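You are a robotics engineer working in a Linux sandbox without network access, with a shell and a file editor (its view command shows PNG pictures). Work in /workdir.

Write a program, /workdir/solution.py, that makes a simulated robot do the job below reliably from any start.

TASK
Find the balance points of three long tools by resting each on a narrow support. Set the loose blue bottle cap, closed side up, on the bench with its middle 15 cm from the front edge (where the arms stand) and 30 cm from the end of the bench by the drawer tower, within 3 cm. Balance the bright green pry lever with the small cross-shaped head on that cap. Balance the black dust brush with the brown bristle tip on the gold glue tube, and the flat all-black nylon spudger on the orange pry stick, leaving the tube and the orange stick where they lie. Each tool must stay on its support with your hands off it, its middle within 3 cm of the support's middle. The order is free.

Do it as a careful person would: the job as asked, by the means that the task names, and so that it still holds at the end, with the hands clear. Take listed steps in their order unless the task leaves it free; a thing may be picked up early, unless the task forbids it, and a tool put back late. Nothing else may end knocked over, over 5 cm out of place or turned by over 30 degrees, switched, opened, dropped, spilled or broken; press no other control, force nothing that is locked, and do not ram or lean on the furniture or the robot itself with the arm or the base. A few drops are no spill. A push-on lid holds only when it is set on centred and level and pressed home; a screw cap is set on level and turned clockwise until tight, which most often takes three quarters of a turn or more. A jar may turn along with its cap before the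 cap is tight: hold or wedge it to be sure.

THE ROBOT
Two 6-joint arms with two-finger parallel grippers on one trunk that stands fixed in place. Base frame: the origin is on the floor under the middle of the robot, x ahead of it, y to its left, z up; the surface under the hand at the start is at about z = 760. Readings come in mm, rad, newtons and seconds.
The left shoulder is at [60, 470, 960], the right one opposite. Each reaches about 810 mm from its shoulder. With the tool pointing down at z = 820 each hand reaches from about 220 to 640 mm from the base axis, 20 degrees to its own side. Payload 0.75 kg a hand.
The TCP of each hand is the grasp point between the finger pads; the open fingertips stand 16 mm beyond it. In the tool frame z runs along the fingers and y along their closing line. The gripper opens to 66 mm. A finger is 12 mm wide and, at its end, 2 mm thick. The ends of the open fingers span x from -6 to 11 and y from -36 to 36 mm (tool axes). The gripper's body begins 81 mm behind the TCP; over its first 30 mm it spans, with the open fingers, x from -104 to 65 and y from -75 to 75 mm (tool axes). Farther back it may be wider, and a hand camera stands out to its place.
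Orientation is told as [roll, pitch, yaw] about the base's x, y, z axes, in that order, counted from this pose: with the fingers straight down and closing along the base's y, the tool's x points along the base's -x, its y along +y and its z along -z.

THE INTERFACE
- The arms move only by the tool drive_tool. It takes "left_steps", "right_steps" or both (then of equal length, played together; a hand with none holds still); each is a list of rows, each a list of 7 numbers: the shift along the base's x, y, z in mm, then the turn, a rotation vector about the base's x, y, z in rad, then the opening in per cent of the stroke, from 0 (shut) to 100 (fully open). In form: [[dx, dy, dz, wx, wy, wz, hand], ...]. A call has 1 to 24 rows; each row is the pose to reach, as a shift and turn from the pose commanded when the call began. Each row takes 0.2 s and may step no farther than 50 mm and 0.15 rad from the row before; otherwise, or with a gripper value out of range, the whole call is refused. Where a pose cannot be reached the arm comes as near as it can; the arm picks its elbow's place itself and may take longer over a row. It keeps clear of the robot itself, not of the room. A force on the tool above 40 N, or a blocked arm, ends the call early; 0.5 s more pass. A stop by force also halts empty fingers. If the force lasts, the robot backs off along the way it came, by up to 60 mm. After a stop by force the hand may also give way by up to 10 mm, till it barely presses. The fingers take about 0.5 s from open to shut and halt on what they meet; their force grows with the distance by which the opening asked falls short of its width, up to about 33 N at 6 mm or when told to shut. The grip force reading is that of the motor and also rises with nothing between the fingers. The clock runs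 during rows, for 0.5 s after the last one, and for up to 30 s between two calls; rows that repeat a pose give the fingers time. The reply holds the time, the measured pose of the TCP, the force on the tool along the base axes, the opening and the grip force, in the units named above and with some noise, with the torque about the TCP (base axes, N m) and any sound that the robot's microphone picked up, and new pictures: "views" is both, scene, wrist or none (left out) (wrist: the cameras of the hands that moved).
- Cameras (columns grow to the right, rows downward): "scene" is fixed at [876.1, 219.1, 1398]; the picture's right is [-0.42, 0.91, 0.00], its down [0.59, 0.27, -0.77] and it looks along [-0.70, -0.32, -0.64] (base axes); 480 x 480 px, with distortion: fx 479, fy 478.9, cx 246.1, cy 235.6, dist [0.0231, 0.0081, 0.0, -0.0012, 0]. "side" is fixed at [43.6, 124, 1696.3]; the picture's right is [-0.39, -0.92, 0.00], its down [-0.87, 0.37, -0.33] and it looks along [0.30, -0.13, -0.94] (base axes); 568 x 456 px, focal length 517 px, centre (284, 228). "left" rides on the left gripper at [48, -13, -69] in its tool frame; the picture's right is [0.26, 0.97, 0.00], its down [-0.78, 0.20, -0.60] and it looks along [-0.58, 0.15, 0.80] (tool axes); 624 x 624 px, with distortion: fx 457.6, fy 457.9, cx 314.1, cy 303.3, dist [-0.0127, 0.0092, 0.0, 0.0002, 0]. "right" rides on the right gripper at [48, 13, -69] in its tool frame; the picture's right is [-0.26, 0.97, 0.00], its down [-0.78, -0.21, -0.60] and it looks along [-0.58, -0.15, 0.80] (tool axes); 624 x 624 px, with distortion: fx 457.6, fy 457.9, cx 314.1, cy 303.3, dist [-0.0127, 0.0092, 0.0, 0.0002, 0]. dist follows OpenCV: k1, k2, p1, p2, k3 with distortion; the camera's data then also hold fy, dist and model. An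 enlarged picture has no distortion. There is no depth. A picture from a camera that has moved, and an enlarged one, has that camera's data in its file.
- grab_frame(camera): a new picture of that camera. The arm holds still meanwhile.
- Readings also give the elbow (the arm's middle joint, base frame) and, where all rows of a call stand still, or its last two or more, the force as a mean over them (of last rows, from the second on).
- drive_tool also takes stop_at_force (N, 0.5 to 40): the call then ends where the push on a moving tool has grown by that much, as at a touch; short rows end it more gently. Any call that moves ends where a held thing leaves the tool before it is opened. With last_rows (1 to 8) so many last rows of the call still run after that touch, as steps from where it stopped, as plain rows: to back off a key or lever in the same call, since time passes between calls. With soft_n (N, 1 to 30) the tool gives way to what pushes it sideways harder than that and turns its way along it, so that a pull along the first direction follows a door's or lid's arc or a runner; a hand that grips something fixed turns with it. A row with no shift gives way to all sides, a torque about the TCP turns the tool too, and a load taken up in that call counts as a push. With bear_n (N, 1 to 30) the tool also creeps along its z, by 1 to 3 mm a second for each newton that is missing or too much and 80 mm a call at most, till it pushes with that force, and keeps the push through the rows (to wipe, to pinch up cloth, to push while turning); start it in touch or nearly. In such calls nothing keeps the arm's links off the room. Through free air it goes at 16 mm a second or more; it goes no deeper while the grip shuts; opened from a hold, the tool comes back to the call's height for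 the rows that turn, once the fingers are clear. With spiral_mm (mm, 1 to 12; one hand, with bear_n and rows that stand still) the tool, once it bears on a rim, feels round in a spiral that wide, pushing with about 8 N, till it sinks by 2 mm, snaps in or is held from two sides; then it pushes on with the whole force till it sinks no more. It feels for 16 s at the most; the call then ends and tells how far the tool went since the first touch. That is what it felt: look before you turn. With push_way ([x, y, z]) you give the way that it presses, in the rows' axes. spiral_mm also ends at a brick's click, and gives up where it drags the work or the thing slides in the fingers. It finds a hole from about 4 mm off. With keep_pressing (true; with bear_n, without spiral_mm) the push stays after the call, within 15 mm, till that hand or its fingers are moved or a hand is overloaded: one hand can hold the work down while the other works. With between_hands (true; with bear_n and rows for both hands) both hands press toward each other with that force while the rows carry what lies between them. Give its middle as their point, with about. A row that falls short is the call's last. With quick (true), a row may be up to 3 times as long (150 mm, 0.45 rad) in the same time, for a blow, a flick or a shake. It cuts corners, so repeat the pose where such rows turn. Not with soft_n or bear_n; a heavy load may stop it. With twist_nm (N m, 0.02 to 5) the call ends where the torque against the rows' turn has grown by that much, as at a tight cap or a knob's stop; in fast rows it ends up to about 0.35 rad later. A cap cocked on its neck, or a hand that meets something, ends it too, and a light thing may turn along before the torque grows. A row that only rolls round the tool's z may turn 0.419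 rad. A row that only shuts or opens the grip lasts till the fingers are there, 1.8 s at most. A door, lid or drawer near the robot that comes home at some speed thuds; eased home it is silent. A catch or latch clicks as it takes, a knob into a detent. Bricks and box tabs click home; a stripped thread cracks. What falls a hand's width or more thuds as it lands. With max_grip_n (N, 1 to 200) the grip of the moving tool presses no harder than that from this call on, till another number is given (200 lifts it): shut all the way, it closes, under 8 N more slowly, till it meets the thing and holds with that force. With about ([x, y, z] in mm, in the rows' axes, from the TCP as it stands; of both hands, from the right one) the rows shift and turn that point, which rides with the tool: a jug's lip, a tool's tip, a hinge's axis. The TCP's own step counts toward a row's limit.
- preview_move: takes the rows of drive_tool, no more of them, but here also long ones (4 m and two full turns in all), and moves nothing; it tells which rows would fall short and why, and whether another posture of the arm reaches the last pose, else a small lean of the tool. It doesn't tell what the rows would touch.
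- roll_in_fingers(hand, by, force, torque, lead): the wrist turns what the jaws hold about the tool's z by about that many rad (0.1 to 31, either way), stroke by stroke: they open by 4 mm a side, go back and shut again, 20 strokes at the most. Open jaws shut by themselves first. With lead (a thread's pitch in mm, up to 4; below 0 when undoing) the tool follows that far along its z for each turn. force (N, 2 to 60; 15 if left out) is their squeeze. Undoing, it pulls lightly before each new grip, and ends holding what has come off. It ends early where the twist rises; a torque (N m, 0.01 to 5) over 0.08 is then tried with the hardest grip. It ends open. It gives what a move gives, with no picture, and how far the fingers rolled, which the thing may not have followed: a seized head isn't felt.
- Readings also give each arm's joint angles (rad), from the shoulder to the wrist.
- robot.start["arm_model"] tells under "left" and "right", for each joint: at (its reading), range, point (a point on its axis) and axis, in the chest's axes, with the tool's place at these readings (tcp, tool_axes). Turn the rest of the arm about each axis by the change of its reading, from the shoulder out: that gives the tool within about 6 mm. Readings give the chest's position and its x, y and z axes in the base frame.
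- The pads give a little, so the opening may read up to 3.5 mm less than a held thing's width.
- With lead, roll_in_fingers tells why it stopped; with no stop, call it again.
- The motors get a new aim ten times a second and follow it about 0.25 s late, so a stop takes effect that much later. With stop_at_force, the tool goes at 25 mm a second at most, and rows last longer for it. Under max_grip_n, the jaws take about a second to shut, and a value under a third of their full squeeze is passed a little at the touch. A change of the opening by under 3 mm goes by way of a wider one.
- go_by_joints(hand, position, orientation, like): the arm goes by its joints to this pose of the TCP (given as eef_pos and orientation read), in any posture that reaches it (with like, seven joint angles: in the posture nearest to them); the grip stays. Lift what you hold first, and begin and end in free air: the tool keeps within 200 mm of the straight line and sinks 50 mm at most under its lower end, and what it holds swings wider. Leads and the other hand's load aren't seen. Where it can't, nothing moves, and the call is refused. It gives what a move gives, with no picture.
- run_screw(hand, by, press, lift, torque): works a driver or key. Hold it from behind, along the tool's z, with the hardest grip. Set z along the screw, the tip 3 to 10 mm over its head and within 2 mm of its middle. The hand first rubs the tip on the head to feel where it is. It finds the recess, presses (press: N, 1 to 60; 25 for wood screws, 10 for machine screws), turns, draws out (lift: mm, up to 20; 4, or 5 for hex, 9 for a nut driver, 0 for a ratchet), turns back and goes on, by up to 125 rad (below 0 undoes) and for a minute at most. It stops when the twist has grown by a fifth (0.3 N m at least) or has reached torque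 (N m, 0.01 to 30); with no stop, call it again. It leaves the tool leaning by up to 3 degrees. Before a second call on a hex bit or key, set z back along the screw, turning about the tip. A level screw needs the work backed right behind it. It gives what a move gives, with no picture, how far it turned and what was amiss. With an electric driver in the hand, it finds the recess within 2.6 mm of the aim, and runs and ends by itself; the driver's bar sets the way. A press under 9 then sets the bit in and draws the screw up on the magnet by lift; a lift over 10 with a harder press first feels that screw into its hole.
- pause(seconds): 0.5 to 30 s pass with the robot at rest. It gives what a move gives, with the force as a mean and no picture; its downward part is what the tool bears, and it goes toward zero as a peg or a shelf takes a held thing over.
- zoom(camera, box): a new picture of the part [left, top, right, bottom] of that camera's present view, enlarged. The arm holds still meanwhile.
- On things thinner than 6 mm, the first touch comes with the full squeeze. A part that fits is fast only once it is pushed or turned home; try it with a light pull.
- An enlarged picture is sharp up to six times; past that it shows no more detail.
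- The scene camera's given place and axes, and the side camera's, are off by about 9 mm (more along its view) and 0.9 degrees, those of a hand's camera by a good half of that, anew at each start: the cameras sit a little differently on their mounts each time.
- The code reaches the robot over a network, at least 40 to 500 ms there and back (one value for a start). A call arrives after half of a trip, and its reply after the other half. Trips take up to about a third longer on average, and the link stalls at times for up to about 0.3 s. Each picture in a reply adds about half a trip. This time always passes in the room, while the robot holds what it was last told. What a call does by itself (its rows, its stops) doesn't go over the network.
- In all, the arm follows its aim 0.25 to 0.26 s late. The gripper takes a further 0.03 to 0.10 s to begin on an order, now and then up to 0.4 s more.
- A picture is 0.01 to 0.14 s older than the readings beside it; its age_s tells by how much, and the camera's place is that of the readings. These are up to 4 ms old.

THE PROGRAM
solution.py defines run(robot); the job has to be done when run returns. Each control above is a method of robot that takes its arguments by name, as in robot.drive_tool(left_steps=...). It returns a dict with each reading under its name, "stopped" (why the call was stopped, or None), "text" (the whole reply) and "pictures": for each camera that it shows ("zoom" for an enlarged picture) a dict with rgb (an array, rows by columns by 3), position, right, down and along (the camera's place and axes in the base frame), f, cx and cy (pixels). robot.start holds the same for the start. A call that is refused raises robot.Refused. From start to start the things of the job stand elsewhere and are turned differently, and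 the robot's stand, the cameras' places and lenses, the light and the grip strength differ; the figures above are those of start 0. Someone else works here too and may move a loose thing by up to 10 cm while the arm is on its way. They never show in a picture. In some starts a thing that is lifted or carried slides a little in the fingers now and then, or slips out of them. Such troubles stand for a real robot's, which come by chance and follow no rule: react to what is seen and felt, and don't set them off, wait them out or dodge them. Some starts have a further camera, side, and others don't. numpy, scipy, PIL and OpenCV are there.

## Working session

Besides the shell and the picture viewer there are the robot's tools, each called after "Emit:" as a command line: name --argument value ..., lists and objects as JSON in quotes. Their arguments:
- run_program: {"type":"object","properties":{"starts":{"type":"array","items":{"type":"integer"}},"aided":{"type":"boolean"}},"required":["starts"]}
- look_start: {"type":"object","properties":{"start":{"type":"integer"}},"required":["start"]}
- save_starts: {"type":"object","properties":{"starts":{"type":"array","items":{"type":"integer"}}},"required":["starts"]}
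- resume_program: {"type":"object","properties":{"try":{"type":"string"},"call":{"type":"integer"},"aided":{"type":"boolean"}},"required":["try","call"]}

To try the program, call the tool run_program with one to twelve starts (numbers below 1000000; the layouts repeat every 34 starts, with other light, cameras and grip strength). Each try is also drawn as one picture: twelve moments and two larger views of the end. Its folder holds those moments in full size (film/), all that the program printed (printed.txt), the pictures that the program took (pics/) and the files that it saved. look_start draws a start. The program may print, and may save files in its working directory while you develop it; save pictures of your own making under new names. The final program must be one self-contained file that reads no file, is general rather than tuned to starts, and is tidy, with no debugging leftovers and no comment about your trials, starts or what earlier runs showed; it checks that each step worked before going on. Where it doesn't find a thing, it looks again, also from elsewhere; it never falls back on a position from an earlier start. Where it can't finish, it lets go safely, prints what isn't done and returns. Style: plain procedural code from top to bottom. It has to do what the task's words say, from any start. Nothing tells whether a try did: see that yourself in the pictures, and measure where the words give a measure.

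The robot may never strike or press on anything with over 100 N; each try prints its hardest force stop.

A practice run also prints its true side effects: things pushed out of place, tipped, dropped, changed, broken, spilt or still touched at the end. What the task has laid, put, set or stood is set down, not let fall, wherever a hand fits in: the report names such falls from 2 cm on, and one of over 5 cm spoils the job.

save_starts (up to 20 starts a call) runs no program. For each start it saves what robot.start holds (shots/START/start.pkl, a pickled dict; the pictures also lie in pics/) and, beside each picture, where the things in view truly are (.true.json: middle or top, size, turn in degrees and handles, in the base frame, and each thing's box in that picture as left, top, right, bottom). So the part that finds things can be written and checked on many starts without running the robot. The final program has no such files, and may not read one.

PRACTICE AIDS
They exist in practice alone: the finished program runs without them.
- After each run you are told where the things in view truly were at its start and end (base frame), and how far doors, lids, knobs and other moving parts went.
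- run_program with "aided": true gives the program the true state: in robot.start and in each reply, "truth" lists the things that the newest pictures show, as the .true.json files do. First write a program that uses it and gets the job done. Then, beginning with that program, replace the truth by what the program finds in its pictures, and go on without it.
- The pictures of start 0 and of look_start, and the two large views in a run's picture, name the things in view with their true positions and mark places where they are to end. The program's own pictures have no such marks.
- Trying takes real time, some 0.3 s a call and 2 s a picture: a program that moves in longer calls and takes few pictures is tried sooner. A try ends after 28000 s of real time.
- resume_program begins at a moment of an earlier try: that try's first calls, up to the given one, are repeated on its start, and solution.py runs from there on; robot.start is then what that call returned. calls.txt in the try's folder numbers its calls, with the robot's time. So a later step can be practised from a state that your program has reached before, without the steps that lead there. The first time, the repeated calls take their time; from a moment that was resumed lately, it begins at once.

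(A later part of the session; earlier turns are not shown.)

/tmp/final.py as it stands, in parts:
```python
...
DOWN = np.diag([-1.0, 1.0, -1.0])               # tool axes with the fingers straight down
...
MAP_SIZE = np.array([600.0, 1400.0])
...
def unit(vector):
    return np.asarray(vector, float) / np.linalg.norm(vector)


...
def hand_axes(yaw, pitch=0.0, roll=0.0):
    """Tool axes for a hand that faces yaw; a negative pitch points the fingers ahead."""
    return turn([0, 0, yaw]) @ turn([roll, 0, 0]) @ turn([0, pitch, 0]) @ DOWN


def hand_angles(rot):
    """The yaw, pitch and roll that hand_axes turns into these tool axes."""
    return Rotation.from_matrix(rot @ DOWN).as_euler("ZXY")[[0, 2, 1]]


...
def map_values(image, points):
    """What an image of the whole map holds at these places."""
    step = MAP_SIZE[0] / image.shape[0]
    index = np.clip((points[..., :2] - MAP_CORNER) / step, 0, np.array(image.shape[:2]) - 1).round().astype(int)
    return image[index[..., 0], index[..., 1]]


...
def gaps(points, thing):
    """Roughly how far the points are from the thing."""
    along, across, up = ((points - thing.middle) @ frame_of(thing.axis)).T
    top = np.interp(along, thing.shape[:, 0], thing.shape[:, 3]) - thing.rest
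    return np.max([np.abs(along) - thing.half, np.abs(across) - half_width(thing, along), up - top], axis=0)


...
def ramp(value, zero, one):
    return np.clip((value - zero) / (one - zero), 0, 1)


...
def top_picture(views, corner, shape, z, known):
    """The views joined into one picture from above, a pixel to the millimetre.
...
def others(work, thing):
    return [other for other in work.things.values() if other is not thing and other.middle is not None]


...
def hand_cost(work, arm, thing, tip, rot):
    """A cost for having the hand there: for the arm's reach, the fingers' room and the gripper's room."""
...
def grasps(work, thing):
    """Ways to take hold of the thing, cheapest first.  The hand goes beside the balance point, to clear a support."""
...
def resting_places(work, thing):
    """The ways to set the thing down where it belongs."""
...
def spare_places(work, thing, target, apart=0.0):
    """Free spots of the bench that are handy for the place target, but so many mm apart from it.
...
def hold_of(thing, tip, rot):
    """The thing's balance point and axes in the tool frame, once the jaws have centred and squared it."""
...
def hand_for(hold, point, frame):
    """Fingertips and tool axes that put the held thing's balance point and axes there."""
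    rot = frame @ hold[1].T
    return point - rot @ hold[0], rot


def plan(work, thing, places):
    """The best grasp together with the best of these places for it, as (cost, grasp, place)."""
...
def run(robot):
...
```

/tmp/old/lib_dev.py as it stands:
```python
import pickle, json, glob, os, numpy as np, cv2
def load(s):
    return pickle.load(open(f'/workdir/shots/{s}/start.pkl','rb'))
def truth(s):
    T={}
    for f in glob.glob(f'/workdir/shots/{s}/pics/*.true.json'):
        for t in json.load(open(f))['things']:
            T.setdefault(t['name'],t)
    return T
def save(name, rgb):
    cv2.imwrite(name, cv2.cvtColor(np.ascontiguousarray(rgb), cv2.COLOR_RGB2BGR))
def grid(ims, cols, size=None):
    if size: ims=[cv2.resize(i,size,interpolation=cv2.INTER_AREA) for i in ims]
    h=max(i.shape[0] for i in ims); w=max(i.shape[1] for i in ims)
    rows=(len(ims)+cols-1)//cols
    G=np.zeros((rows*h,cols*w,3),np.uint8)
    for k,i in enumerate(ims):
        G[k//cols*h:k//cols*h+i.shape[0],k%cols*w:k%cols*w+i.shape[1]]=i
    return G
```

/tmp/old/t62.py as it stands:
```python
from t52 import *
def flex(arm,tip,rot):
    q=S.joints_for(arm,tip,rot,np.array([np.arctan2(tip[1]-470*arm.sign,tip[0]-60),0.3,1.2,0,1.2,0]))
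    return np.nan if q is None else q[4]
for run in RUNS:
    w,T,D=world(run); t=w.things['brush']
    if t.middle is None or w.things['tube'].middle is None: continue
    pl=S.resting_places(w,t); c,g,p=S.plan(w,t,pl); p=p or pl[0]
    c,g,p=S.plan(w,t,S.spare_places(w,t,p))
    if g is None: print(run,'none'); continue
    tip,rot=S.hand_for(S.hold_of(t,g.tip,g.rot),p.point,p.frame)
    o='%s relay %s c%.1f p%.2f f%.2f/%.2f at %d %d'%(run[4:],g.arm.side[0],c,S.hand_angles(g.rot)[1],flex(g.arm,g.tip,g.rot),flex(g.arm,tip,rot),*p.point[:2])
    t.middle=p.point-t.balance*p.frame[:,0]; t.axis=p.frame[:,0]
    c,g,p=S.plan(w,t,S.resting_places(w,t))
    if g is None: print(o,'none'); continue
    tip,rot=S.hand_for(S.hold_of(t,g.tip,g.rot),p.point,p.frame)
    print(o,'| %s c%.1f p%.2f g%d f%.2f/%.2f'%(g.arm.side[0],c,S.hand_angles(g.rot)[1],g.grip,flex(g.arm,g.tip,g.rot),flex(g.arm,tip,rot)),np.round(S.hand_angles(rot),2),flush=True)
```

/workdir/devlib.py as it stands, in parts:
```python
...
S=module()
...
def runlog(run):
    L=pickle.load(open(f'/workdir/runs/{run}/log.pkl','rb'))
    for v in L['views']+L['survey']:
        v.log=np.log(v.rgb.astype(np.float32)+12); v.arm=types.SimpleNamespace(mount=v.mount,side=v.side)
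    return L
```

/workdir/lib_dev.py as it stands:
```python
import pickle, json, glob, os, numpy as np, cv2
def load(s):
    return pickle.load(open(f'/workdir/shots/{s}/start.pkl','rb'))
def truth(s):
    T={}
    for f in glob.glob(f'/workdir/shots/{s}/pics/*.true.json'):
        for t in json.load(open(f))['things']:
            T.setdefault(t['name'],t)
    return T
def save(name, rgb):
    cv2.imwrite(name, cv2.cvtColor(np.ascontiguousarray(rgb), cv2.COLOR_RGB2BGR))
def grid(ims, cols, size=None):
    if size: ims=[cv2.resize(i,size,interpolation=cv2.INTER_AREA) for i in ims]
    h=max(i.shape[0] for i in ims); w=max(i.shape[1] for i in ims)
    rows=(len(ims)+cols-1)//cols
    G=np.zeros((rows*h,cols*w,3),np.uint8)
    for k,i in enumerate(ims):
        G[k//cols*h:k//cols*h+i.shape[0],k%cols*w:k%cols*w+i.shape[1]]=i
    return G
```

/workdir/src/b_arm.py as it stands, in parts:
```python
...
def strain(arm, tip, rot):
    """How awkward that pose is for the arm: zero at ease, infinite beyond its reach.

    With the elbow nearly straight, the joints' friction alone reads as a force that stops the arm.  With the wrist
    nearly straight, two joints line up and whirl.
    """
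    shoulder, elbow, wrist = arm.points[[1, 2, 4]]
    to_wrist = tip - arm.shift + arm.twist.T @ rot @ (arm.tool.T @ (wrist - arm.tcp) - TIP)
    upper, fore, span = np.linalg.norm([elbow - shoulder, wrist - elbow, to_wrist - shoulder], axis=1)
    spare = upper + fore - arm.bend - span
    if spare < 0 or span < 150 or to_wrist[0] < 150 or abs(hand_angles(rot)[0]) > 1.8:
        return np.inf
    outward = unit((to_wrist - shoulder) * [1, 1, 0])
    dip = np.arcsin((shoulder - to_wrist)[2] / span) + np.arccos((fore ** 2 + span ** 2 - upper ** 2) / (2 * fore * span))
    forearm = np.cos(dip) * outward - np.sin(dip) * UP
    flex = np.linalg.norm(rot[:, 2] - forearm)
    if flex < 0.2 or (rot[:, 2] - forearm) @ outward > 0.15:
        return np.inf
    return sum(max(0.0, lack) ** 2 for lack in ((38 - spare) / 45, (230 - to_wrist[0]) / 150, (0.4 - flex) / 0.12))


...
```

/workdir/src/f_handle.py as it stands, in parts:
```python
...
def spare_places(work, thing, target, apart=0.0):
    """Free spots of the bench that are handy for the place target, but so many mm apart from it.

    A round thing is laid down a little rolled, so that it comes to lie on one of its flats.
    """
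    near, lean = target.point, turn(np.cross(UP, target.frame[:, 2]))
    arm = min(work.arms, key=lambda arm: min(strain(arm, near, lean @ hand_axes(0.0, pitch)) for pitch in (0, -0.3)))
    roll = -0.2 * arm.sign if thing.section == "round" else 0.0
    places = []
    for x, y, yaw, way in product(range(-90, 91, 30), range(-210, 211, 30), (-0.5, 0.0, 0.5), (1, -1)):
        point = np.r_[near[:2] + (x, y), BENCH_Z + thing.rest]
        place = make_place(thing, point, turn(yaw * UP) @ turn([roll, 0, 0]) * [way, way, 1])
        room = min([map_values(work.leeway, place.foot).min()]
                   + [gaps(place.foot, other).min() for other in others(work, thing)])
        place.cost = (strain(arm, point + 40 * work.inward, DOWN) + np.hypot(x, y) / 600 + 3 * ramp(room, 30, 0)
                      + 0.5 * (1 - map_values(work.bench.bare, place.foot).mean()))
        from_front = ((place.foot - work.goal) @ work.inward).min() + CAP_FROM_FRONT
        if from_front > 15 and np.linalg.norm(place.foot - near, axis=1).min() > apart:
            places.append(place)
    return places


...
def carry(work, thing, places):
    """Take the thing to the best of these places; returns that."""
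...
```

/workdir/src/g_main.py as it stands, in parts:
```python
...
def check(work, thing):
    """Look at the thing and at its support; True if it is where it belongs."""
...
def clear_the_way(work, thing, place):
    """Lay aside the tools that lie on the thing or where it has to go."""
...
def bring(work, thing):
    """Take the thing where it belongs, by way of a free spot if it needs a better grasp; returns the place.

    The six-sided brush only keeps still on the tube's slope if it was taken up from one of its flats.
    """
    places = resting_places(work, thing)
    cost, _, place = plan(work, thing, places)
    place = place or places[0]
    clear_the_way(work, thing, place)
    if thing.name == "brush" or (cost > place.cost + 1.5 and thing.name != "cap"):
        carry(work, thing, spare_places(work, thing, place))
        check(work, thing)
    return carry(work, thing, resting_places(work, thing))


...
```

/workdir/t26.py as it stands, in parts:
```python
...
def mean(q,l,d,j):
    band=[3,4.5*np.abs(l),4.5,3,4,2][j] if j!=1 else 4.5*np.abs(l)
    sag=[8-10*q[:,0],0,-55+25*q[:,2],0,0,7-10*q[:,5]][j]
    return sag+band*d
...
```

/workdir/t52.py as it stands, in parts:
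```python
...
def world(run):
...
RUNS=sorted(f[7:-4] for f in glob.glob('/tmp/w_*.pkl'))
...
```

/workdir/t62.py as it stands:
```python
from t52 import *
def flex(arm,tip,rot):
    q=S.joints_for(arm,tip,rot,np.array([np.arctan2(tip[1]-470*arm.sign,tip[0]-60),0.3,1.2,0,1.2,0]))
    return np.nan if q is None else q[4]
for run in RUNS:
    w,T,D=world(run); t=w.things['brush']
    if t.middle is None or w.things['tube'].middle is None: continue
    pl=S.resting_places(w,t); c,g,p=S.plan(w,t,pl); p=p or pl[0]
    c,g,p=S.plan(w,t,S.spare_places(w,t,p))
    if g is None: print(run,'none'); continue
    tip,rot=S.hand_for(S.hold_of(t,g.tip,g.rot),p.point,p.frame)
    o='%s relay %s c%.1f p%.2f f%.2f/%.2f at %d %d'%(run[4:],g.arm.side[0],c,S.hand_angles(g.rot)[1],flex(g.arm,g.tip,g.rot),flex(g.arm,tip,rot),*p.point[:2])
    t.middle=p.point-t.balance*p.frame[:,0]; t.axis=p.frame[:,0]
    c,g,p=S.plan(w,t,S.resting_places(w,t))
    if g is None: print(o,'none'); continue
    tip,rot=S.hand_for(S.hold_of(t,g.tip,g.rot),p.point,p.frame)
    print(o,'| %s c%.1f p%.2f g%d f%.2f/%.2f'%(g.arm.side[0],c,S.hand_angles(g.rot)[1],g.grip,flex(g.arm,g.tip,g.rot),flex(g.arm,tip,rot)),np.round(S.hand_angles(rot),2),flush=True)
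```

```bash
cd /workdir && grep -E "^(plan|grip|release|close|balanced|NUDGE)" runs/031_start402/trace.txt | cut -c1-170 | head -34; grep -E "^(plan|release|close) (brush|tube)|^balanced. brush" runs/031_start343/trace.txt | cut -c1-170 | head -16
```

```text
close brush 0.38 ([365.4, 27.0, 5.2], -0.1, 'tilt', -0.3)
close tube 0.26 ([443.3, -38.9, 9.0], 89.6, 'tilt', 0.0)
balanced? brush apart 101.9 lift 0.0 tilt 0.0 gap 16.8
plan brush 2.65 right [391.0, 27.2, 760.8] [-0.   0.   0.1] hold [23.0, 0.0, -2.8] end [439.9, -56.9, 773.0] [-0.49  0.    0.32]
plan brush 1.26 right [338.0, 27.3, 760.0] [-0.  0.  0.] hold [-30.0, -0.0, -3.6] end [379.9, -176.9, 763.6] [-0.   0.   0.2]
grip brush 5.9 [338.0, 27.0, 760.6]
release brush off [0.1, 0.3, 0.9] slope 0.1 hand [ 0.   -0.01  0.2 ]
close brush 0.38 ([377.4, -177.9, 4.4], -0.3, 'tilt', -0.8)
close tube 0.26 ([443.4, -39.0, 9.0], 89.6, 'tilt', 0.0)
balanced? brush apart 153.9 lift 0.0 tilt 0.0 gap 90.3
plan brush 1.00 right [402.6, -178.1, 760.7] [-0.01  0.15  0.  ] hold [23.2, 0.0, 0.6] end [439.9, -56.9, 773.0] [-0.49  0.15  0.32]
grip brush 6.6 [403.8, -177.9, 762.0]
release brush off [0.0, -0.5, -0.2] slope 0.1 hand [-0.49  0.15  0.31]
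close brush 0.41 ([432.8, -64.0, 11.2], -12.3, 'tilt', 7.0)
close tube 0.20 ([443.3, -38.8, 9.0], 89.7, 'tilt', 0.0)
balanced? brush apart 27.4 lift 7.6 tilt 7.0 gap -12.4
plan brush 3.34 right [412.5, -59.5, 767.4] [-0.21 -0.38  0.  ] hold [-22.6, -0.0, 4.8] end [446.5, -56.8, 773.0] [ 0.48 -0.3   0.32]
plan brush 0.35 right [474.0, -72.9, 770.9] [-0.21 -0.08  0.  ] hold [40.0, -0.0, -3.6] end [386.5, -146.8, 763.6] [0.  0.  0.2]
grip brush 5.5 [473.7, -73.9, 769.5]
release brush off [1.0, 1.4, 2.6] slope 0.5 hand [ 0.   -0.01  0.21]
close brush 0.37 ([385.6, -146.2, 4.4], -0.5, 'tilt', -0.7)
close tube 0.26 ([443.4, -38.7, 9.0], 89.6, 'tilt', 0.0)
balanced? brush apart 122.1 lift 0.0 tilt 0.0 gap 58.9
plan brush 2.25 right [410.7, -146.4, 760.7] [-0.01  0.15  0.  ] hold [23.2, 0.0, 0.6] end [439.9, -56.7, 773.0] [-0.49  0.15  0.32]
grip brush 6.9 [411.1, -146.5, 761.5]
release brush off [0.1, 0.1, -0.6] slope 0.0 hand [-0.49  0.15  0.32]
close brush 0.37 ([437.8, -56.5, 13.6], -26.6, 'tilt', -0.7)
close tube 0.19 ([443.5, -38.7, 9.0], 90.1, 'tilt', 0.0)
balanced? brush apart 19.3 lift 10.0 tilt -0.7 gap -11.3
close spudger 0.31 ([380.3, 95.9, 2.6], -0.2, 'tilt', 1.1)
close stick 0.47 ([333.1, 176.5, 1.5], 28.8, 'tilt', 0.0)
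balanced? spudger apart 93.9 lift 0.0 tilt 0.0 gap 55.1
plan spudger 0.08 left [409.6, 96.0, 760.0] [-0.  0.  0.] hold [23.0, -0.0, -2.0] end [333.1, 176.5, 765.0] [-1.07  0.    0.  ]
plan spudger 0.08 left [409.6, 96.0, 760.0] [-0.  0.  0.] hold [23.0, -0.0, -2.0] end [333.1, 176.5, 765.0] [-1.07  0.    0.  ]
close brush 0.29 ([523.1, 51.7, 4.5], -0.2, 'tilt', -1.1)
close tube 0.24 ([443.7, -37.2, 9.0], 89.5, 'tilt', 0.0)
balanced? brush apart 119.7 lift 0.0 tilt 0.0 gap 40.1
plan brush none
plan brush 4.61 left [495.8, 51.8, 762.0] [-0.   -0.42  0.  ] hold [-28.0, 0.0, 10.8] end [416.9, -55.2, 763.6] [-0.5  -0.42  0.2 ]
release brush off [1.7, -2.3, 1.4] slope 0.7 hand [-0.51 -0.43  0.19]
close brush 0.41 ([411.7, -62.1, 5.9], -35.7, 'tilt', 2.3)
close tube 0.25 ([444.1, -37.1, 9.0], 89.6, 'tilt', 0.0)
balanced? brush apart 41.1 lift 2.3 tilt 2.3 gap -5.8
plan brush 2.64 right [394.7, -49.9, 762.5] [-0.62 -0.18  0.  ] hold [-23.2, 0.0, 0.6] end [447.3, -55.1, 773.0] [ 0.47 -0.15  0.32]
release brush off [0.4, -0.4, -0.5] slope 0.4 hand [ 0.48 -0.16  0.32]
close brush 0.34 ([449.9, -59.1, 12.1], 19.7, 'tilt', -3.3)
close tube 0.11 ([441.3, -36.4, 9.0], 84.5, 'tilt', 0.0)
balanced? brush apart 24.5 lift 8.5 tilt -3.3 gap -11.3
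close brush 0.34 ([450.5, -58.9, 11.6], 19.7, 'tilt', -4.7)
close tube 0.11 ([441.1, -36.3, 9.0], 84.1, 'tilt', 0.0)
```

View /workdir/runs/031_start343/film.png

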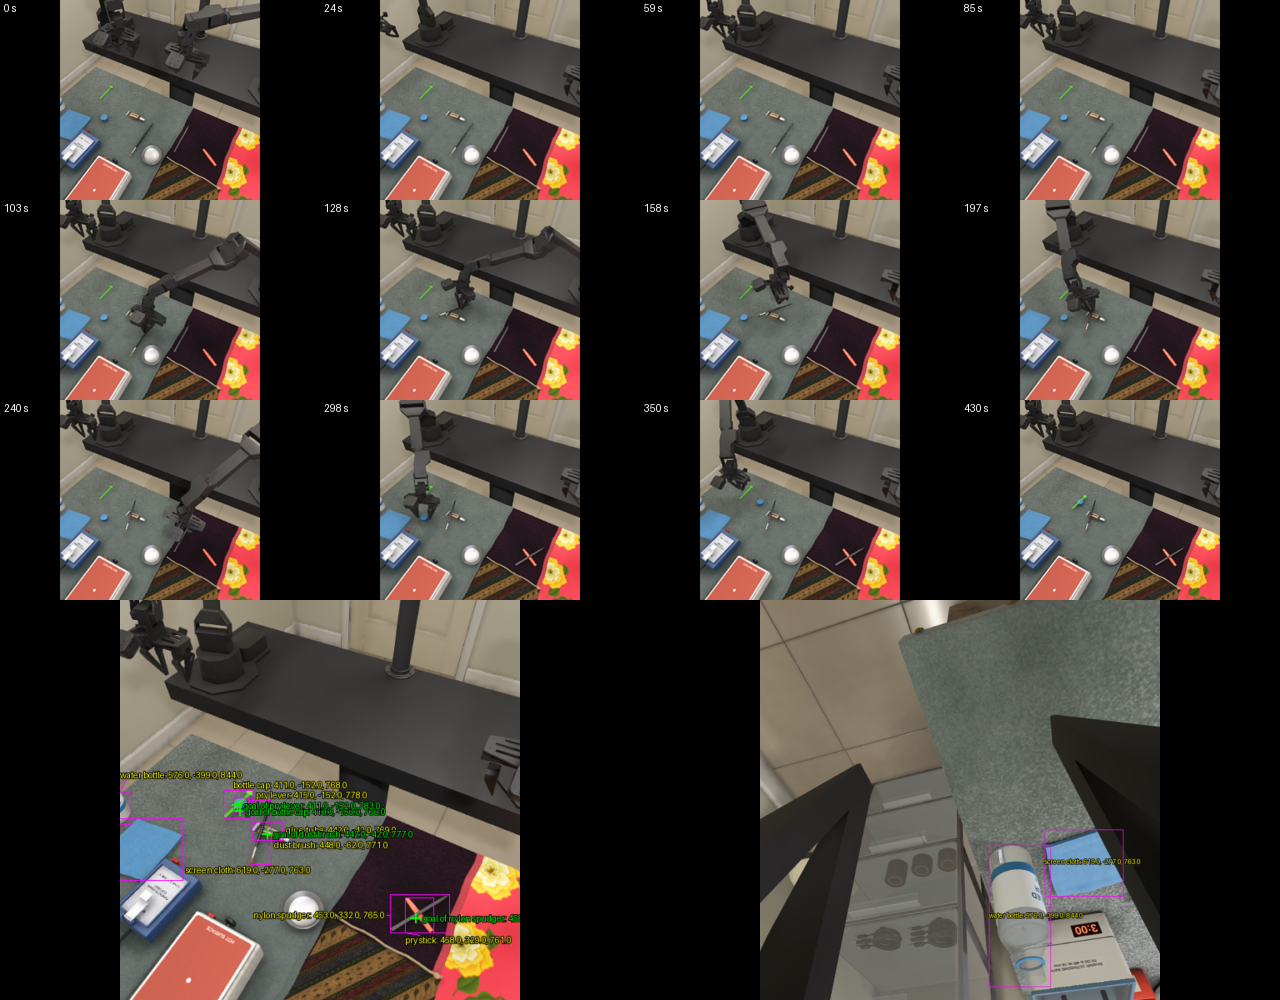

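```bash
cd /workdir && cat t51.py; grep -n -B1 -A22 "def make_things" src/d_things.py | head -90
```

```text
# cache per-run maps and things for offline planning
from devlib import *
import types,re,sys,os
runs=[r for r in sorted(os.listdir('runs')) if r[:3] in ('022','023','024','026')]
for run in runs:
    out=f'/tmp/w_{run}.pkl'
    if os.path.exists(out): continue
    try: L=runlog(run)
    except Exception as e: print(run,e); continue
    if 'bare' not in L or L['bare'] is None: print(run,'nobare'); continue
    things={}
    for l in open(f'runs/{run}/trace.txt'):
        m=re.match(r'rough (\w+) \S+ (.*)',l)
        if m and m.group(1) not in things and m.group(2)!='None': things[m.group(1)]=eval(m.group(2))
    V=L['survey'][-10:]
    for v in V: del v.log
    goal=L.get('goal'); inward=L.get('inward')
    if goal is None:
        for l in open(f'runs/{run}/trace.txt'):
            m=re.match(r'bench .* (\S+) goal (.*)',l)
            if m: goal=np.array(eval(m.group(2))); inward=S.heading(np.radians(float(m.group(1))))
    pickle.dump(dict(V=V,bare=L['bare'],things=things,goal=goal,inward=inward),open(out,'wb')); del L
33-
34:def make_things():
35-    """The models by name.
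36-
37-    The tube's top is a sloping ridge, so its seats run aslant over its flanks, along their level lines.
38-    """
39-    circle = np.linspace(np.pi, 0, 17)
40-    things = [
41-        make_thing("lever",
42-                   [(-49, 0.3, 1, 4), (-44, 3.5, 1, 4), (-41, 9.5, 1, 4), (-35.5, 8, 1, 4), (-34, 3.3, 1, 4),
43-                    (-33, 3.3, 0, 5), (49, 3.4, 0, 5)],
44-                   [(-32, 48, 3.4, "green", 0.7), (-42, -34, 8.5, "green", 0.3), (52, 64, 3.4, "green", -0.3)],
45-                   balance=-4.0, nudge=4.0),
46-        make_thing("cap", [(16 * np.cos(angle), 16 * np.sin(angle), 0, 16) for angle in circle],
47-                   [(-10, 10, 15, "blue", 1.0), (-34, -22, 15, "blue", -0.5), (22, 34, 15, "blue", -0.5)],
48-                   seats=[((0, 0, 16), UP, yaw, None, 0.0) for yaw in np.arange(12) * np.pi / 12],
49-                   rating=0.1, opening=54.0),
50-        make_thing("stick",
51-                   [(-40, 3.5, 0, 3), (-38, 4.2, 0, 3), (-20, 5.4, 0, 3), (20, 5.4, 0, 3), (38, 4.2, 0, 3),
52-                    (40, 3.5, 0, 3)],
53-                   [(-38, 38, 5, "orange", 1.0), (-54, -42, 5, "orange", -0.3), (42, 54, 5, "orange", -0.3)],
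54-                   seats=[((along, 0, 3), UP, np.pi / 2 + skew, None, abs(skew) + skew ** 2 + abs(along) / 30)
55-                          for along in (-16, -8, 0, 8, 16) for skew in np.arange(-15, 15) * np.pi / 30],
56-                   rating=0.15),
```

```bash
cd /workdir && sed -n 56,85p src/d_things.py; sed -i "s/r\[:3\] in ('022','023','024','026')/r[:3] in ('022','023','024','026','027','030','031')/" t51.py && python t51.py; ls /tmp/w_*.pkl | wc -l; python - <<'E'
import glob
L=sorted({int(f.split('start')[1][:-4])%34 for f in glob.glob('/tmp/w_*.pkl')}); print(L,len(L))
E
```

```text
                   rating=0.15),
        make_thing("tube",
                   [(-49, 13.5, 0.5, 2), (-41.5, 13.4, 0, 2.7), (-33, 13, 0, 5), (-16, 11.9, 0, 11),
                    (-2, 10.9, 0, 14.7), (9, 10.2, 0, 16.4), (23.5, 9.3, 0, 18), (27.7, 6.1, 3, 15),
                    (35.5, 5.9, 3, 15), (37.5, 4.9, 4, 14), (49, 4.4, 4.5, 13.3)],
                   [(-41, -34, 13, "navy", 0.25), (-31, 16, 11.5, "brown", 0.4), (29, 47, 5, "white", 0.35),
                    (54, 66, 5, "white", -0.2)],
                   section="round", bands=(-41.5, -33, 17, 22.5, 27.8), rating=0.075,
                   seats=[((-17, 2.8 * side, 9.6), (-0.29, 0.15 * side, 1), 1.09 * side, -23.0, 0.0)
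                          for side in (-1, 1)]),
        make_thing("brush",
                   [(-87.5, 1.2, 2.4, 4.8), (-75, 2.3, 1.3, 5.9), (-40, 3.1, 0.5, 6.7), (5, 3.6, 0, 7.2),
                    (48.5, 2.9, 0.7, 6.5), (74.5, 2.1, 1.5, 5.7), (87.5, 2.7, 0.9, 6.3)],
                   [(-72, 46, 3.2, "black", 0.4), (51, 73, 2.4, "white", 0.35), (77, 86, 2.4, "brown", 0.25)],
                   section="round", bands=(48.5, 74.5), balance=2.0, nudge=1.0, tolerance=(1.2, 2, 2), squeeze=6.0,
                   press=0.7, release=(1.3, 4.6, 7.9, 13.0)),
        make_thing("spudger", [(-73, 0.4, 0, 4), (-53, 3.1, 0, 4), (20, 3.2, 0, 4), (73, 3.7, 0, 4)],
                   [(-56, 72, 3.4, "grey", 0.9), (-68, -56, 2.0, "grey", 0.1), (-88, -76, 3.4, "grey", -0.2),
                    (76, 88, 3.4, "grey", -0.2)],
                   section="top", balance=5.0, nudge=2.0, tolerance=(1.2, 4, 2))]
    return {thing.name: thing for thing in things}


def frame_of(axis):
    """A thing's axes as columns: along it, to its left and up.  Takes one axis or many."""
    left = np.cross(UP, axis)
    left /= np.linalg.norm(left, axis=-1, keepdims=True)
    return np.stack([axis, left, np.cross(axis, left)], axis=-1)


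68
[0, 1, 2, 3, 4, 5, 6, 8, 9, 10, 11, 12, 13, 14, 15, 16, 17, 18, 19, 20, 21, 22, 23, 25, 26, 27, 28, 29, 30, 31, 32, 33] 32
```

```bash
cd /workdir && cat > t64.py <<'E'
# two-stage brush plans with the room at the relay spot
from t52 import *
from t62f import flex
def go(run):
    w,T,D=world(run); t=w.things['brush']
    if t.middle is None or w.things['tube'].middle is None: return
    pl=S.resting_places(w,t); c,g,p=S.plan(w,t,pl); p=p or pl[0]
    o='%s L%d at %d %d'%(run[:3]+run[9:],int(run[9:])%34,*t.middle[:2])
    c,g,p=S.plan(w,t,S.spare_places(w,t,p))
    if g is None: print(o,'none'); return
    room=min(S.gaps(p.foot,x).min() for x in S.others(w,t))
    o+=' relay %s c%.1f p%.2f at %d %d room %d/%d'%(g.arm.side[0],c,S.hand_angles(g.rot)[1],*p.point[:2],room,S.map_values(w.leeway,p.foot).min())
    t.middle=p.point-t.balance*p.frame[:,0]; t.axis=p.frame[:,0]
    c,g,p=S.plan(w,t,S.resting_places(w,t))
    if g is None: print(o,'none'); return
    print(o,'| %s c%.1f p%.2f g%d'%(g.arm.side[0],c,S.hand_angles(g.rot)[1],g.grip),flush=True)
if __name__=='__main__':
    sel=[r for r in RUNS if len(sys.argv)<2 or int(r[9:])%34 in eval(sys.argv[1])]
    from multiprocessing import Pool
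    with Pool(2) as P: P.map(go,sel,1)
E
sed -n '1,4p' t62.py > t62f.py; OMP_NUM_THREADS=1 python t64.py | sort -k2,2V > /tmp/t64_before.txt; awk '{split($13,a,"/"); if (a[1]<22 || substr($8,2)+0>2.2 || substr($16,2)+0>1.5 || NF<16) print}' /tmp/t64_before.txt | head -0;  cat /tmp/t64_before.txt | awk '{k=$2; if(k!=l)print; l=k}'
```

```text
030306 L0 at 288 105 relay r c2.0 p-0.15 at 336 -121 room 32/114 | r c1.0 p0.15 g23
030307 L1 at 432 -17 relay r c0.7 p-0.15 at 336 -168 room 31/113 | r c1.0 p0.15 g23
022104 L2 at 353 37 relay r c0.8 p-0.15 at 383 -120 room 31/112 | r c1.0 p0.15 g23
030309 L3 at 523 51 relay l c3.2 p-0.42 at 386 -85 room 12/158 | r c1.0 p0.15 g23
022106 L4 at 450 14 relay r c1.3 p-0.42 at 341 -171 room 31/137 | r c1.0 p0.15 g23
022107 L5 at 478 -4 relay r c1.3 p-0.42 at 387 -170 room 31/115 | r c1.0 p0.15 g23
022108 L6 at 425 67 relay r c2.5 p-0.42 at 381 -119 room 31/115 | r c1.0 p0.15 g23
030314 L8 at 466 130 relay l c1.2 p-0.15 at 382 -45 room 51/171 | r c1.8 p0.00 g23
022111 L9 at 379 48 relay r c1.2 p-0.30 at 390 -117 room 31/116 | r c1.0 p0.15 g23
022112 L10 at 334 54 relay r c0.9 p-0.15 at 335 -168 room 32/113 | r c1.0 p0.15 g23
022113 L11 at 340 105 relay l c0.9 p0.00 at 334 10 room 48/81 | r c1.4 p0.00 g23
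022114 L12 at 321 3 relay r c0.2 p0.00 at 322 -165 room 34/116 | r c1.0 p0.15 g23
022115 L13 at 360 77 relay l c1.0 p0.00 at 336 9 room 48/80 | r c1.4 p0.00 g23
022116 L14 at 475 -16 relay r c1.1 p-0.30 at 383 -166 room 32/159 | r c1.0 p0.15 g23
022117 L15 at 399 48 relay r c1.4 p-0.42 at 384 -115 room 32/112 | r c1.0 p0.15 g23
022118 L16 at 342 38 relay r c0.7 p0.00 at 385 -119 room 32/114 | r c1.0 p0.15 g23
023119 L17 at 339 36 relay r c0.6 p0.00 at 337 -168 room 32/160 | r c1.0 p0.15 g23
023120 L18 at 423 88 relay l c3.2 p-0.42 at 387 -89 room 13/133 | r c1.0 p0.15 g23
023121 L19 at 498 -26 relay r c1.1 p-0.30 at 337 -170 room 31/207 | r c1.0 p0.15 g23
023122 L20 at 325 -18 relay r c0.2 p0.00 at 380 -117 room 35/145 | r c1.0 p0.15 g23
023123 L21 at 414 -11 relay r c0.5 p0.00 at 334 -170 room 32/166 | r c1.0 p0.15 g23
024124 L22 at 289 -2 relay r c0.2 p0.00 at 327 -169 room 33/121 | r c1.0 p0.15 g23
024125 L23 at 317 10 relay r c0.2 p0.00 at 330 -169 room 33/121 | r c1.0 p0.15 g23
024127 L25 at 329 -57 relay r c0.2 p0.00 at 382 -117 room 34/122 | r c1.0 p0.15 g23
023128 L26 at 290 77 relay l c1.0 p0.00 at 335 11 room 48/87 | r c1.4 p0.00 g23
024129 L27 at 477 -5 relay r c1.2 p-0.30 at 334 -169 room 32/114 | r c1.0 p0.15 g23
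024130 L28 at 365 26 relay r c0.7 p0.00 at 385 -117 room 32/115 | r c1.0 p0.15 g23
024131 L29 at 310 35 relay r c0.7 p0.00 at 329 -165 room 34/121 | r c1.0 p0.15 g23
024132 L30 at 326 -8 relay r c0.2 p0.00 at 378 -219 room 33/139 | r c1.0 p0.15 g23
023133 L31 at 542 59 relay l c2.7 p-0.42 at 358 -88 room 22/157 | r c1.0 p0.15 g23
024134 L32 at 390 42 relay r c1.2 p-0.30 at 386 -118 room 32/115 | r c1.0 p0.15 g23
024135 L33 at 513 -11 relay r c1.5 p-0.42 at 382 -169 room 32/113 | r c1.0 p0.15 g23
```

```bash
cd /workdir && grep -E " L(3|18|31) " /tmp/t64_before.txt; cat > t65.py <<'E'
from t52 import *
run=sys.argv[1]
w,T,D=world(run); t=w.things['brush']
pl=S.resting_places(w,t); c,g,p=S.plan(w,t,pl); p=p or pl[0]
print({n:(np.round(x.middle),np.round(x.axis,2)) for n,x in w.things.items()})
sp=S.spare_places(w,t,p); rows=[]
G=S.grasps(w,t); print([(g.arm.side[0],round(g.cost,1),round(S.hand_angles(g.rot)[1],2),int(g.grip)) for g in G[:8]])
for q in sorted(sp,key=lambda q:q.cost):
    room=min(S.gaps(q.foot,x).min() for x in S.others(w,t))
    best=np.inf
    for g in G[:30]:
        if g.cost==np.inf: break
        tip,rot=S.hand_for(S.hold_of(t,g.tip,g.rot),q.point,q.frame)
        best=min(best,g.cost+S.hand_cost(w,g.arm,t,tip,rot))
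    if best<np.inf: rows.append((best+q.cost,q.cost,*q.point[:2],np.arctan2(q.frame[1,0],q.frame[0,0]),room))
rows.sort(); print(np.array(rows[:12]))
print('inf-cost places',sum(q.cost==np.inf for q in sp),len(sp))
E
python t65.py 031_start343
```

```text
030309 L3 at 523 51 relay l c3.2 p-0.42 at 386 -85 room 12/158 | r c1.0 p0.15 g23
031343 L3 at 523 51 relay l c3.2 p-0.42 at 386 -85 room 12/132 | r c1.0 p0.15 g23
023120 L18 at 423 88 relay l c3.2 p-0.42 at 387 -89 room 13/133 | r c1.0 p0.15 g23
023133 L31 at 542 59 relay l c2.7 p-0.42 at 358 -88 room 22/157 | r c1.0 p0.15 g23
026269 L31 at 542 59 relay l c2.7 p-0.42 at 357 -88 room 23/156 | r c1.0 p0.15 g23
031371 L31 at 541 59 relay l c2.3 p-0.42 at 357 -88 room 22/157 | r c1.0 p0.15 g23
{'lever': (array([ 390., -258.,  762.]), array([ 1., -0.,  0.])), 'cap': (array([ 523., -157.,  768.]), array([ 0.99, -0.13,  0.  ])), 'stick': (array([461., 332., 762.]), array([0.51, 0.86, 0.  ])), 'tube': (array([443., -38., 769.]), array([0.03, 1.  , 0.  ])), 'brush': (array([524.,  52., 764.]), array([ 1., -0.,  0.])), 'spudger': (array([451., 200., 762.]), array([-1.,  0.,  0.]))}
[('l', np.float64(0.9), np.float64(-0.3), -30), ('l', np.float64(0.9), np.float64(-0.3), -23), ('l', np.float64(1.0), np.float64(-0.3), -40), ('l', np.float64(1.0), np.float64(-0.42), -23), ('l', np.float64(1.0), np.float64(-0.42), 0), ('l', np.float64(1.1), np.float64(-0.15), -40), ('l', np.float64(1.1), np.float64(-0.42), -30), ('l', np.float64(1.1), np.float64(-0.55), 0)]
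[[   3.19    1.82  386.24  -85.57   -0.5    12.89]
 [   3.33    0.14  386.24 -115.57   -0.5    32.88]
 [   4.15    3.13  386.24  -55.57   -0.5    -2.54]
 [   4.5     2.88  416.24  -85.57   -0.5     2.1 ]
 [   4.54    3.6   386.24  -25.57   -0.5   -10.39]
 [   4.6     3.47  416.24  -55.57   -0.5    -6.48]
 [   5.04    3.57  386.24  -25.57    0.     -8.05]
 [   5.2     1.7   416.24 -115.57   -0.5    14.1 ]
 [   6.5     3.45  446.24  -85.57   -0.5    -3.28]
 [    inf     inf  386.24    4.43   -0.5    -9.19]
 [    inf     inf  386.24    4.43    0.     -1.92]
 [    inf     inf  386.24   34.43   -0.5    -4.59]]
inf-cost places 328 570
```

```bash
cd /workdir && python - <<'E'
p='src/f_handle.py'; s=open(p).read()
old=s[s.index("        place.cost = (strain(arm, point + 40"):s.index("        from_front = ((place.foot - work.goal)")]
new='''        reach = min(strain(arm, point + 40 * work.inward, DOWN),
                    2.5 + strain(arm, point - 30 * work.inward, hand_axes(0.0, -0.3)))
        place.cost = (reach + np.hypot(x, y) / 600 + 3 * ramp(room, 30, 0) + 3 * ramp(room, 10, 0)
                      + 0.5 * (1 - map_values(work.bench.bare, place.foot).mean()))
'''
s=s.replace(old,new); open(p,'w').write(s)
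p='src/g_main.py'; s=open(p).read()
old=s[s.index("    places = resting_places(work, thing)\n    cost, _, place"):s.index("    return carry(work, thing, resting_places(work, thing))")]
new='''    for allowance in (0.0 if thing.name == "brush" else 1.5, 2.5):
        places = resting_places(work, thing)
        cost, _, place = plan(work, thing, places)
        place = place or places[0]
        clear_the_way(work, thing, place)
        if cost < place.cost + allowance or thing.name == "cap":
            break
        carry(work, thing, spare_places(work, thing, place))
        check(work, thing)
'''
s=s.replace(old,new); open(p,'w').write(s)
p='src/b_arm.py'; s=open(p).read()
old='''    dip = np.arcsin((shoulder - to_wrist)[2] / span) + np.arccos((fore ** 2 + span ** 2 - upper ** 2) / (2 * fore * span))
'''
new='''    dip = np.arccos((fore ** 2 + span ** 2 - upper ** 2) / (2 * fore * span)) - np.arcsin(unit(to_wrist - shoulder)[2])
'''
assert old in s
s=s.replace(old,new); open(p,'w').write(s)
E
cat > t64.py <<'E'
# brush plans stage by stage with the room at the relay spot
from t52 import *
def go(run):
    w,T,D=world(run); t=w.things['brush']
    for a in w.arms: a.bend=float(sys.argv[2]) if len(sys.argv)>2 else 22.
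    if t.middle is None or w.things['tube'].middle is None: return
    o='%s L%d at %d %d'%(run[:3]+run[9:],int(run[9:])%34,*t.middle[:2])
    for allowance in (0,2.5):
        pl=S.resting_places(w,t); c,g,p=S.plan(w,t,pl); p=p or pl[0]
        if c<p.cost+allowance: break
        c,g,p=S.plan(w,t,S.spare_places(w,t,p))
        if g is None: print(o,'none'); return
        room=min(S.gaps(p.foot,x).min() for x in S.others(w,t))
        o+=' relay %s c%.1f p%.2f at %d %d room %d/%d'%(g.arm.side[0],c,S.hand_angles(g.rot)[1],*p.point[:2],room,S.map_values(w.leeway,p.foot).min())
        t.middle=p.point-t.balance*p.frame[:,0]; t.axis=p.frame[:,0]
    c,g,p=S.plan(w,t,S.resting_places(w,t))
    if g is None: print(o,'none'); return
    print(o,'| %s c%.1f p%.2f g%d'%(g.arm.side[0],c,S.hand_angles(g.rot)[1],g.grip),flush=True)
if __name__=='__main__':
    sel=[r for r in RUNS if len(sys.argv)<2 or int(r[9:])%34 in eval(sys.argv[1])]
    from multiprocessing import Pool
    with Pool(2) as P: P.map(go,sel,1)
E
OMP_NUM_THREADS=1 python t64.py | sort -k2,2V > /tmp/t64_after.txt; diff /tmp/t64_before.txt /tmp/t64_after.txt; echo; OMP_NUM_THREADS=1 python t64.py "(0,3,6,8,18,31,11)" 32 | sort -k2,2V
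```

```text
030306 L0 at 288 105 relay r c2.4 p-0.30 at 336 -121 room 32/114 | r c1.0 p0.15 g23
031340 L0 at 288 104 relay r c2.4 p-0.30 at 328 -120 room 32/166 | r c1.0 p0.15 g23
030309 L3 at 523 51 relay l c3.4 p-0.42 at 386 -85 room 12/158 | r c1.0 p0.15 g23
031343 L3 at 523 51 relay l c3.4 p-0.42 at 386 -85 room 12/132 | r c1.0 p0.15 g23
022108 L6 at 425 67 relay r c2.8 p-0.42 at 381 -119 room 31/115 | r c1.0 p0.15 g23
027312 L6 at 425 67 relay r c2.8 p-0.42 at 376 -119 room 32/120 | r c1.0 p0.15 g23
031346 L6 at 424 68 relay r c2.8 p-0.42 at 382 -119 room 33/130 | r c1.0 p0.15 g23
030314 L8 at 466 130 relay l c1.5 p-0.30 at 382 -45 room 51/171 | r c1.9 p-0.30 g-23
022113 L11 at 340 105 relay l c2.4 p-0.30 at 334 -19 room 19/99 | r c1.2 p0.00 g23
026249 L11 at 341 105 relay l c2.4 p-0.30 at 336 -19 room 20/102 | r c1.2 p0.00 g23
030317 L11 at 340 106 relay l c2.4 p-0.30 at 335 -20 room 20/99 | r c1.2 p0.00 g23
031351 L11 at 340 106 relay l c1.4 p0.00 at 333 9 room 46/83 | r c1.6 p0.00 g23
023120 L18 at 423 88 relay l c3.4 p-0.42 at 387 -89 room 13/133 | r c1.0 p0.15 g23
023133 L31 at 542 59 relay l c2.9 p-0.42 at 358 -88 room 22/157 | r c1.0 p0.15 g23
026269 L31 at 542 59 relay l c2.8 p-0.42 at 357 -88 room 23/156 | r c1.0 p0.15 g23
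031371 L31 at 541 59 relay l c2.5 p-0.42 at 357 -88 room 22/157 | r c1.0 p0.15 g23
```

```bash
cd /workdir && OMP_NUM_THREADS=1 python t64.py "(0,3,6,8,18,31,11)" 50 | sort -k2,2V; grep -m3 "^ see" runs/031_start343/trace.txt | cut -c1-200
```

```text
030306 L0 at 288 105 relay l c3.9 p-0.42 at 336 -91 room 13/132 | r c1.0 p0.15 g23
031340 L0 at 288 104 relay l c3.8 p-0.42 at 328 -90 room 13/170 | r c1.0 p0.15 g23
030309 L3 at 523 51 relay l c5.1 p-0.55 at 386 -85 room 12/158 | r c1.0 p0.15 g23
031343 L3 at 523 51 relay l c5.1 p-0.55 at 386 -85 room 12/132 | r c1.0 p0.15 g23
022108 L6 at 425 67 relay l c5.2 p-0.30 at 381 30 room 19/89 | r c2.4 p-0.30 g-23
027312 L6 at 425 67 relay l c4.9 p-0.55 at 376 -89 room 13/138 | r c1.0 p0.15 g23
031346 L6 at 424 68 relay l c5.1 p-0.30 at 382 30 room 19/95 | r c2.4 p-0.30 g-23
030314 L8 at 466 130 relay l c2.2 p-0.42 at 382 -75 room 52/165 | r c2.0 p-0.42 g-23
022113 L11 at 340 105 relay l c3.4 p-0.42 at 334 -19 room 19/99 | r c1.5 p0.00 g23
026249 L11 at 341 105 relay l c3.3 p-0.42 at 336 -19 room 20/102 | r c1.5 p0.00 g23
030317 L11 at 340 106 relay l c3.3 p-0.42 at 335 -20 room 20/99 | r c1.5 p0.00 g23
031351 L11 at 340 106 relay l c3.3 p-0.42 at 333 -20 room 19/101 | r c1.4 p0.00 g23
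023120 L18 at 423 88 relay l c5.1 p-0.55 at 387 -89 room 13/133 | r c1.0 p0.15 g23
023133 L31 at 542 59 relay l c4.4 p-0.55 at 358 -88 room 22/157 | r c1.0 p0.15 g23
026269 L31 at 542 59 relay l c4.4 p-0.55 at 357 -88 room 23/156 | r c1.0 p0.15 g23
031371 L31 at 541 59 relay l c4.1 p-0.55 at 357 -88 room 22/157 | r c1.0 p0.15 g23
 see 0 left ok aim [409.4, 108.0, 125.8] err [-3.6, -0.1, -2.5] [0.5, -0.2, -1.1] shift [-1.9, -1.2, 2.7] [-1.5, -1.8, -0.6] w 66.0 F [-1.9, 2.7, 2.5]
 see 1 left ok aim [409.2, 24.0, 125.8] err [-0.7, 0.6, -0.8] [0.3, -0.2, -0.1] shift [-3.3, -2.4, 2.8] [-1.7, -1.7, -0.6] w 66.0 F [1.8, -1.0, 3.5]
 see 2 right ok aim [367.8, -49.4, 150.4] err [-6.0, 2.4, -10.4] [0.6, 0.7, -0.1] shift [0.7, -2.9, 1.4] [-0.6, 3.0, -1.3] w 66.0 F [-2.6, -4.6, 1.1]
```

```bash
cd /workdir && cat src/c_cam.py | sed -n 150,330p; cat src/y_trace.py | sed -n 1,200p | grep -n -A8 '"plan"\|bare' | head -50
```

```text
    pattern *= seen / (np.sqrt(smooth(pattern ** 2, 4.0)) + 1e-3)
    return SimpleNamespace(pattern=pattern, weight=seen * cosine ** 4, first=first)


def match_grain(one, other, search, half):
    """Pairs of map places at which patches of one show up in other, search mm off at most."""
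    reach = int(search / GRAIN_STEP)
    stride = int(max(half * 0.7, np.sqrt((one.weight > 0).sum() / 350)))
    whole = cv2.erode((one.weight > 0).astype(np.uint8), np.ones((2 * half - 5,) * 2, np.uint8))
    wide = half + reach
    pairs = []
    for row in range(half, one.pattern.shape[0] - half, stride):
        for column in range(half, one.pattern.shape[1] - half, stride):
            i, j = one.first - other.first + (row, column)
            inside = wide <= i < other.pattern.shape[0] - wide and wide <= j < other.pattern.shape[1] - wide
            if not (inside and whole[row, column] and other.weight[i, j] > 0):
                continue
            score = cv2.matchTemplate(other.pattern[i - wide:i + wide + 1, j - wide:j + wide + 1],
                                      one.pattern[row - half:row + half + 1, column - half:column + half + 1],
                                      cv2.TM_CCORR_NORMED)
            _, best, _, (v, u) = cv2.minMaxLoc(score)
            if best > 0.35 and 0 < u < 2 * reach and 0 < v < 2 * reach:
                below, above = score[[u - 1, u], [v, v - 1]], score[[u + 1, u], [v, v + 1]]
                peak = (u, v) + 0.5 * (above - below) / (2 * best - above - below + 1e-6) - reach
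                pairs.append([one.first + (row, column), one.first + (row, column) + peak])
    pairs = MAP_CORNER + GRAIN_STEP * np.reshape(pairs, (-1, 2, 2))
    if len(pairs) < 8:
        return np.zeros((0, 2, 3))
    if len(pairs) < 60:
        _, agree = cv2.estimateAffine2D(pairs[:, 0].copy(), pairs[:, 1].copy(), ransacReprojThreshold=0.6)
    else:
        _, agree = cv2.findHomography(pairs[:, 0], pairs[:, 1], cv2.RANSAC, 0.6)
    pairs = pairs[agree.ravel() > 0] if agree is not None else pairs[:0]
    return np.concatenate([pairs, np.full((len(pairs), 2, 1), BENCH_Z)], axis=2)


def add_grain(bench, piece):
    part = tuple(slice(first, first + size) for first, size in zip(piece.first, piece.pattern.shape))
    old = np.minimum(bench.weight[part], 2.0)
    bench.bare[part] |= cv2.blur(piece.pattern * bench.pattern[part], (25, 25)) > 0.3
    bench.weight[part] = old + piece.weight
    bench.pattern[part] = (bench.pattern[part] * old + piece.pattern * piece.weight) / (bench.weight[part] + 1e-6)


def map_bench(views):
    """Adjust the survey's camera poses to each other and join their grain into one map."""
    def place(x):
        for view, error in zip(views, x[:-1].reshape(-1, 6)):
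            set_pose(view, error[:3] + x[-1] * UP, turn(error[3:] / 100))

    def misses(x):
        place(x)
        offsets = [(project(b, on_bench(a, in_a)) - in_b).ravel() for a, b, in_a, in_b in links]
        return np.concatenate([softened(offset / 0.5) for offset in offsets] + [x / 6.0])

    fit = np.zeros(6 * len(views) + 1)
    for search in (40.0, 8.0, 3.0):
        place(fit)
        pieces, links = [grain(view) for view in views], []
        for i, j in zip(*np.triu_indices(len(views), 1)):
            pairs = match_grain(pieces[i], pieces[j], search, 18)
            if len(pairs) >= 12:
                links.append((views[i], views[j], project(views[i], pairs[:, 0]), project(views[j], pairs[:, 1])))
        fit = least_squares(misses, fit, max_nfev=25).x
    place(fit)
    shape = (MAP_SIZE / GRAIN_STEP).astype(int)
    bench = SimpleNamespace(pattern=np.zeros(shape, np.float32), weight=np.zeros(shape, np.float32),
                            bare=np.zeros(shape, bool), first=np.zeros(2, int))
    for view in views:
        if any(view is link[0] or view is link[1] for link in links):
            add_grain(bench, grain(view))
            view.arm.shift, view.arm.twist = view.shift, view.twist
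    return bench


def locate(bench, view, boxes):
    """Find the view's true pose on the map and correct its arm's readings by it."""
    arm = view.arm
    set_pose(view, arm.shift, arm.twist)
    height = view.pos[2] - BENCH_Z
    drift = np.array([2, 2, 1.5, 0.5, 0.5, 0.7]) * (1 + 8 * min(np.abs(arm.q - arm.located_at).max(), 0.6))
    fit, rounds = np.zeros(6), 0

    def misses(x):
        set_pose(view, arm.shift + x[:3], turn(x[3:] / 100) @ arm.twist)
        return np.r_[softened((on_bench(view, seen) - pairs[:, 1])[:, :2].ravel() / 0.3), x / drift]

    for search in (4.0 + height / 18, 25.0, 2.5):
        if search == 25.0 and rounds:
            continue
        pairs = match_grain(grain(view, boxes), bench, search, 16 if height > 170 else 12)
        if len(pairs) >= 12:
            seen = project(view, pairs[:, 0])
            fit = least_squares(misses, fit).x
            misses(fit)
            rounds += 1
    if rounds < 2:
        set_pose(view, arm.shift, arm.twist)
        return False
    arm.shift, arm.twist, arm.located_at = view.shift, view.twist, arm.q
    if height > 160 and arm.held is None:
        add_grain(bench, grain(view, boxes))
    return True


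def map_values(image, points):
    """What an image of the whole map holds at these places."""
    step = MAP_SIZE[0] / image.shape[0]
    index = np.clip((points[..., :2] - MAP_CORNER) / step, 0, np.array(image.shape[:2]) - 1).round().astype(int)
    return image[index[..., 0], index[..., 1]]
50:    pickle.dump(dict(views=LOG, moves=MOVES, survey=[slim(v) for v in SURVEYS], things=work and work.things, goal=work and work.goal, inward=work and work.inward, room=work and work.room.astype(np.float16), leeway=work and work.leeway.astype(np.float16), bare=work and work.bench and np.packbits(work.bench.bare)), open('log.pkl', 'wb'))
```

```bash
cd /workdir && python - <<'E'
from devlib import *
L=runlog('031_start343')
V=L['survey'][-10:]
pic=S.top_picture(V,S.MAP_CORNER,S.MAP_SIZE.astype(int),760.,[])
im=np.clip(np.exp(pic[...,:3])-12,0,255).astype(np.uint8).copy()
lee=L['leeway'].astype(float); room=L['room'].astype(float)
im[(lee<1)&(lee>-1)]=(255,0,0); im[np.abs(lee-30)<.7]=(255,255,0); im[np.abs(room)<.7]=(0,255,255)
save('v/show.png',im[50:560,250:1250])
E
```

```text
(no output)
```

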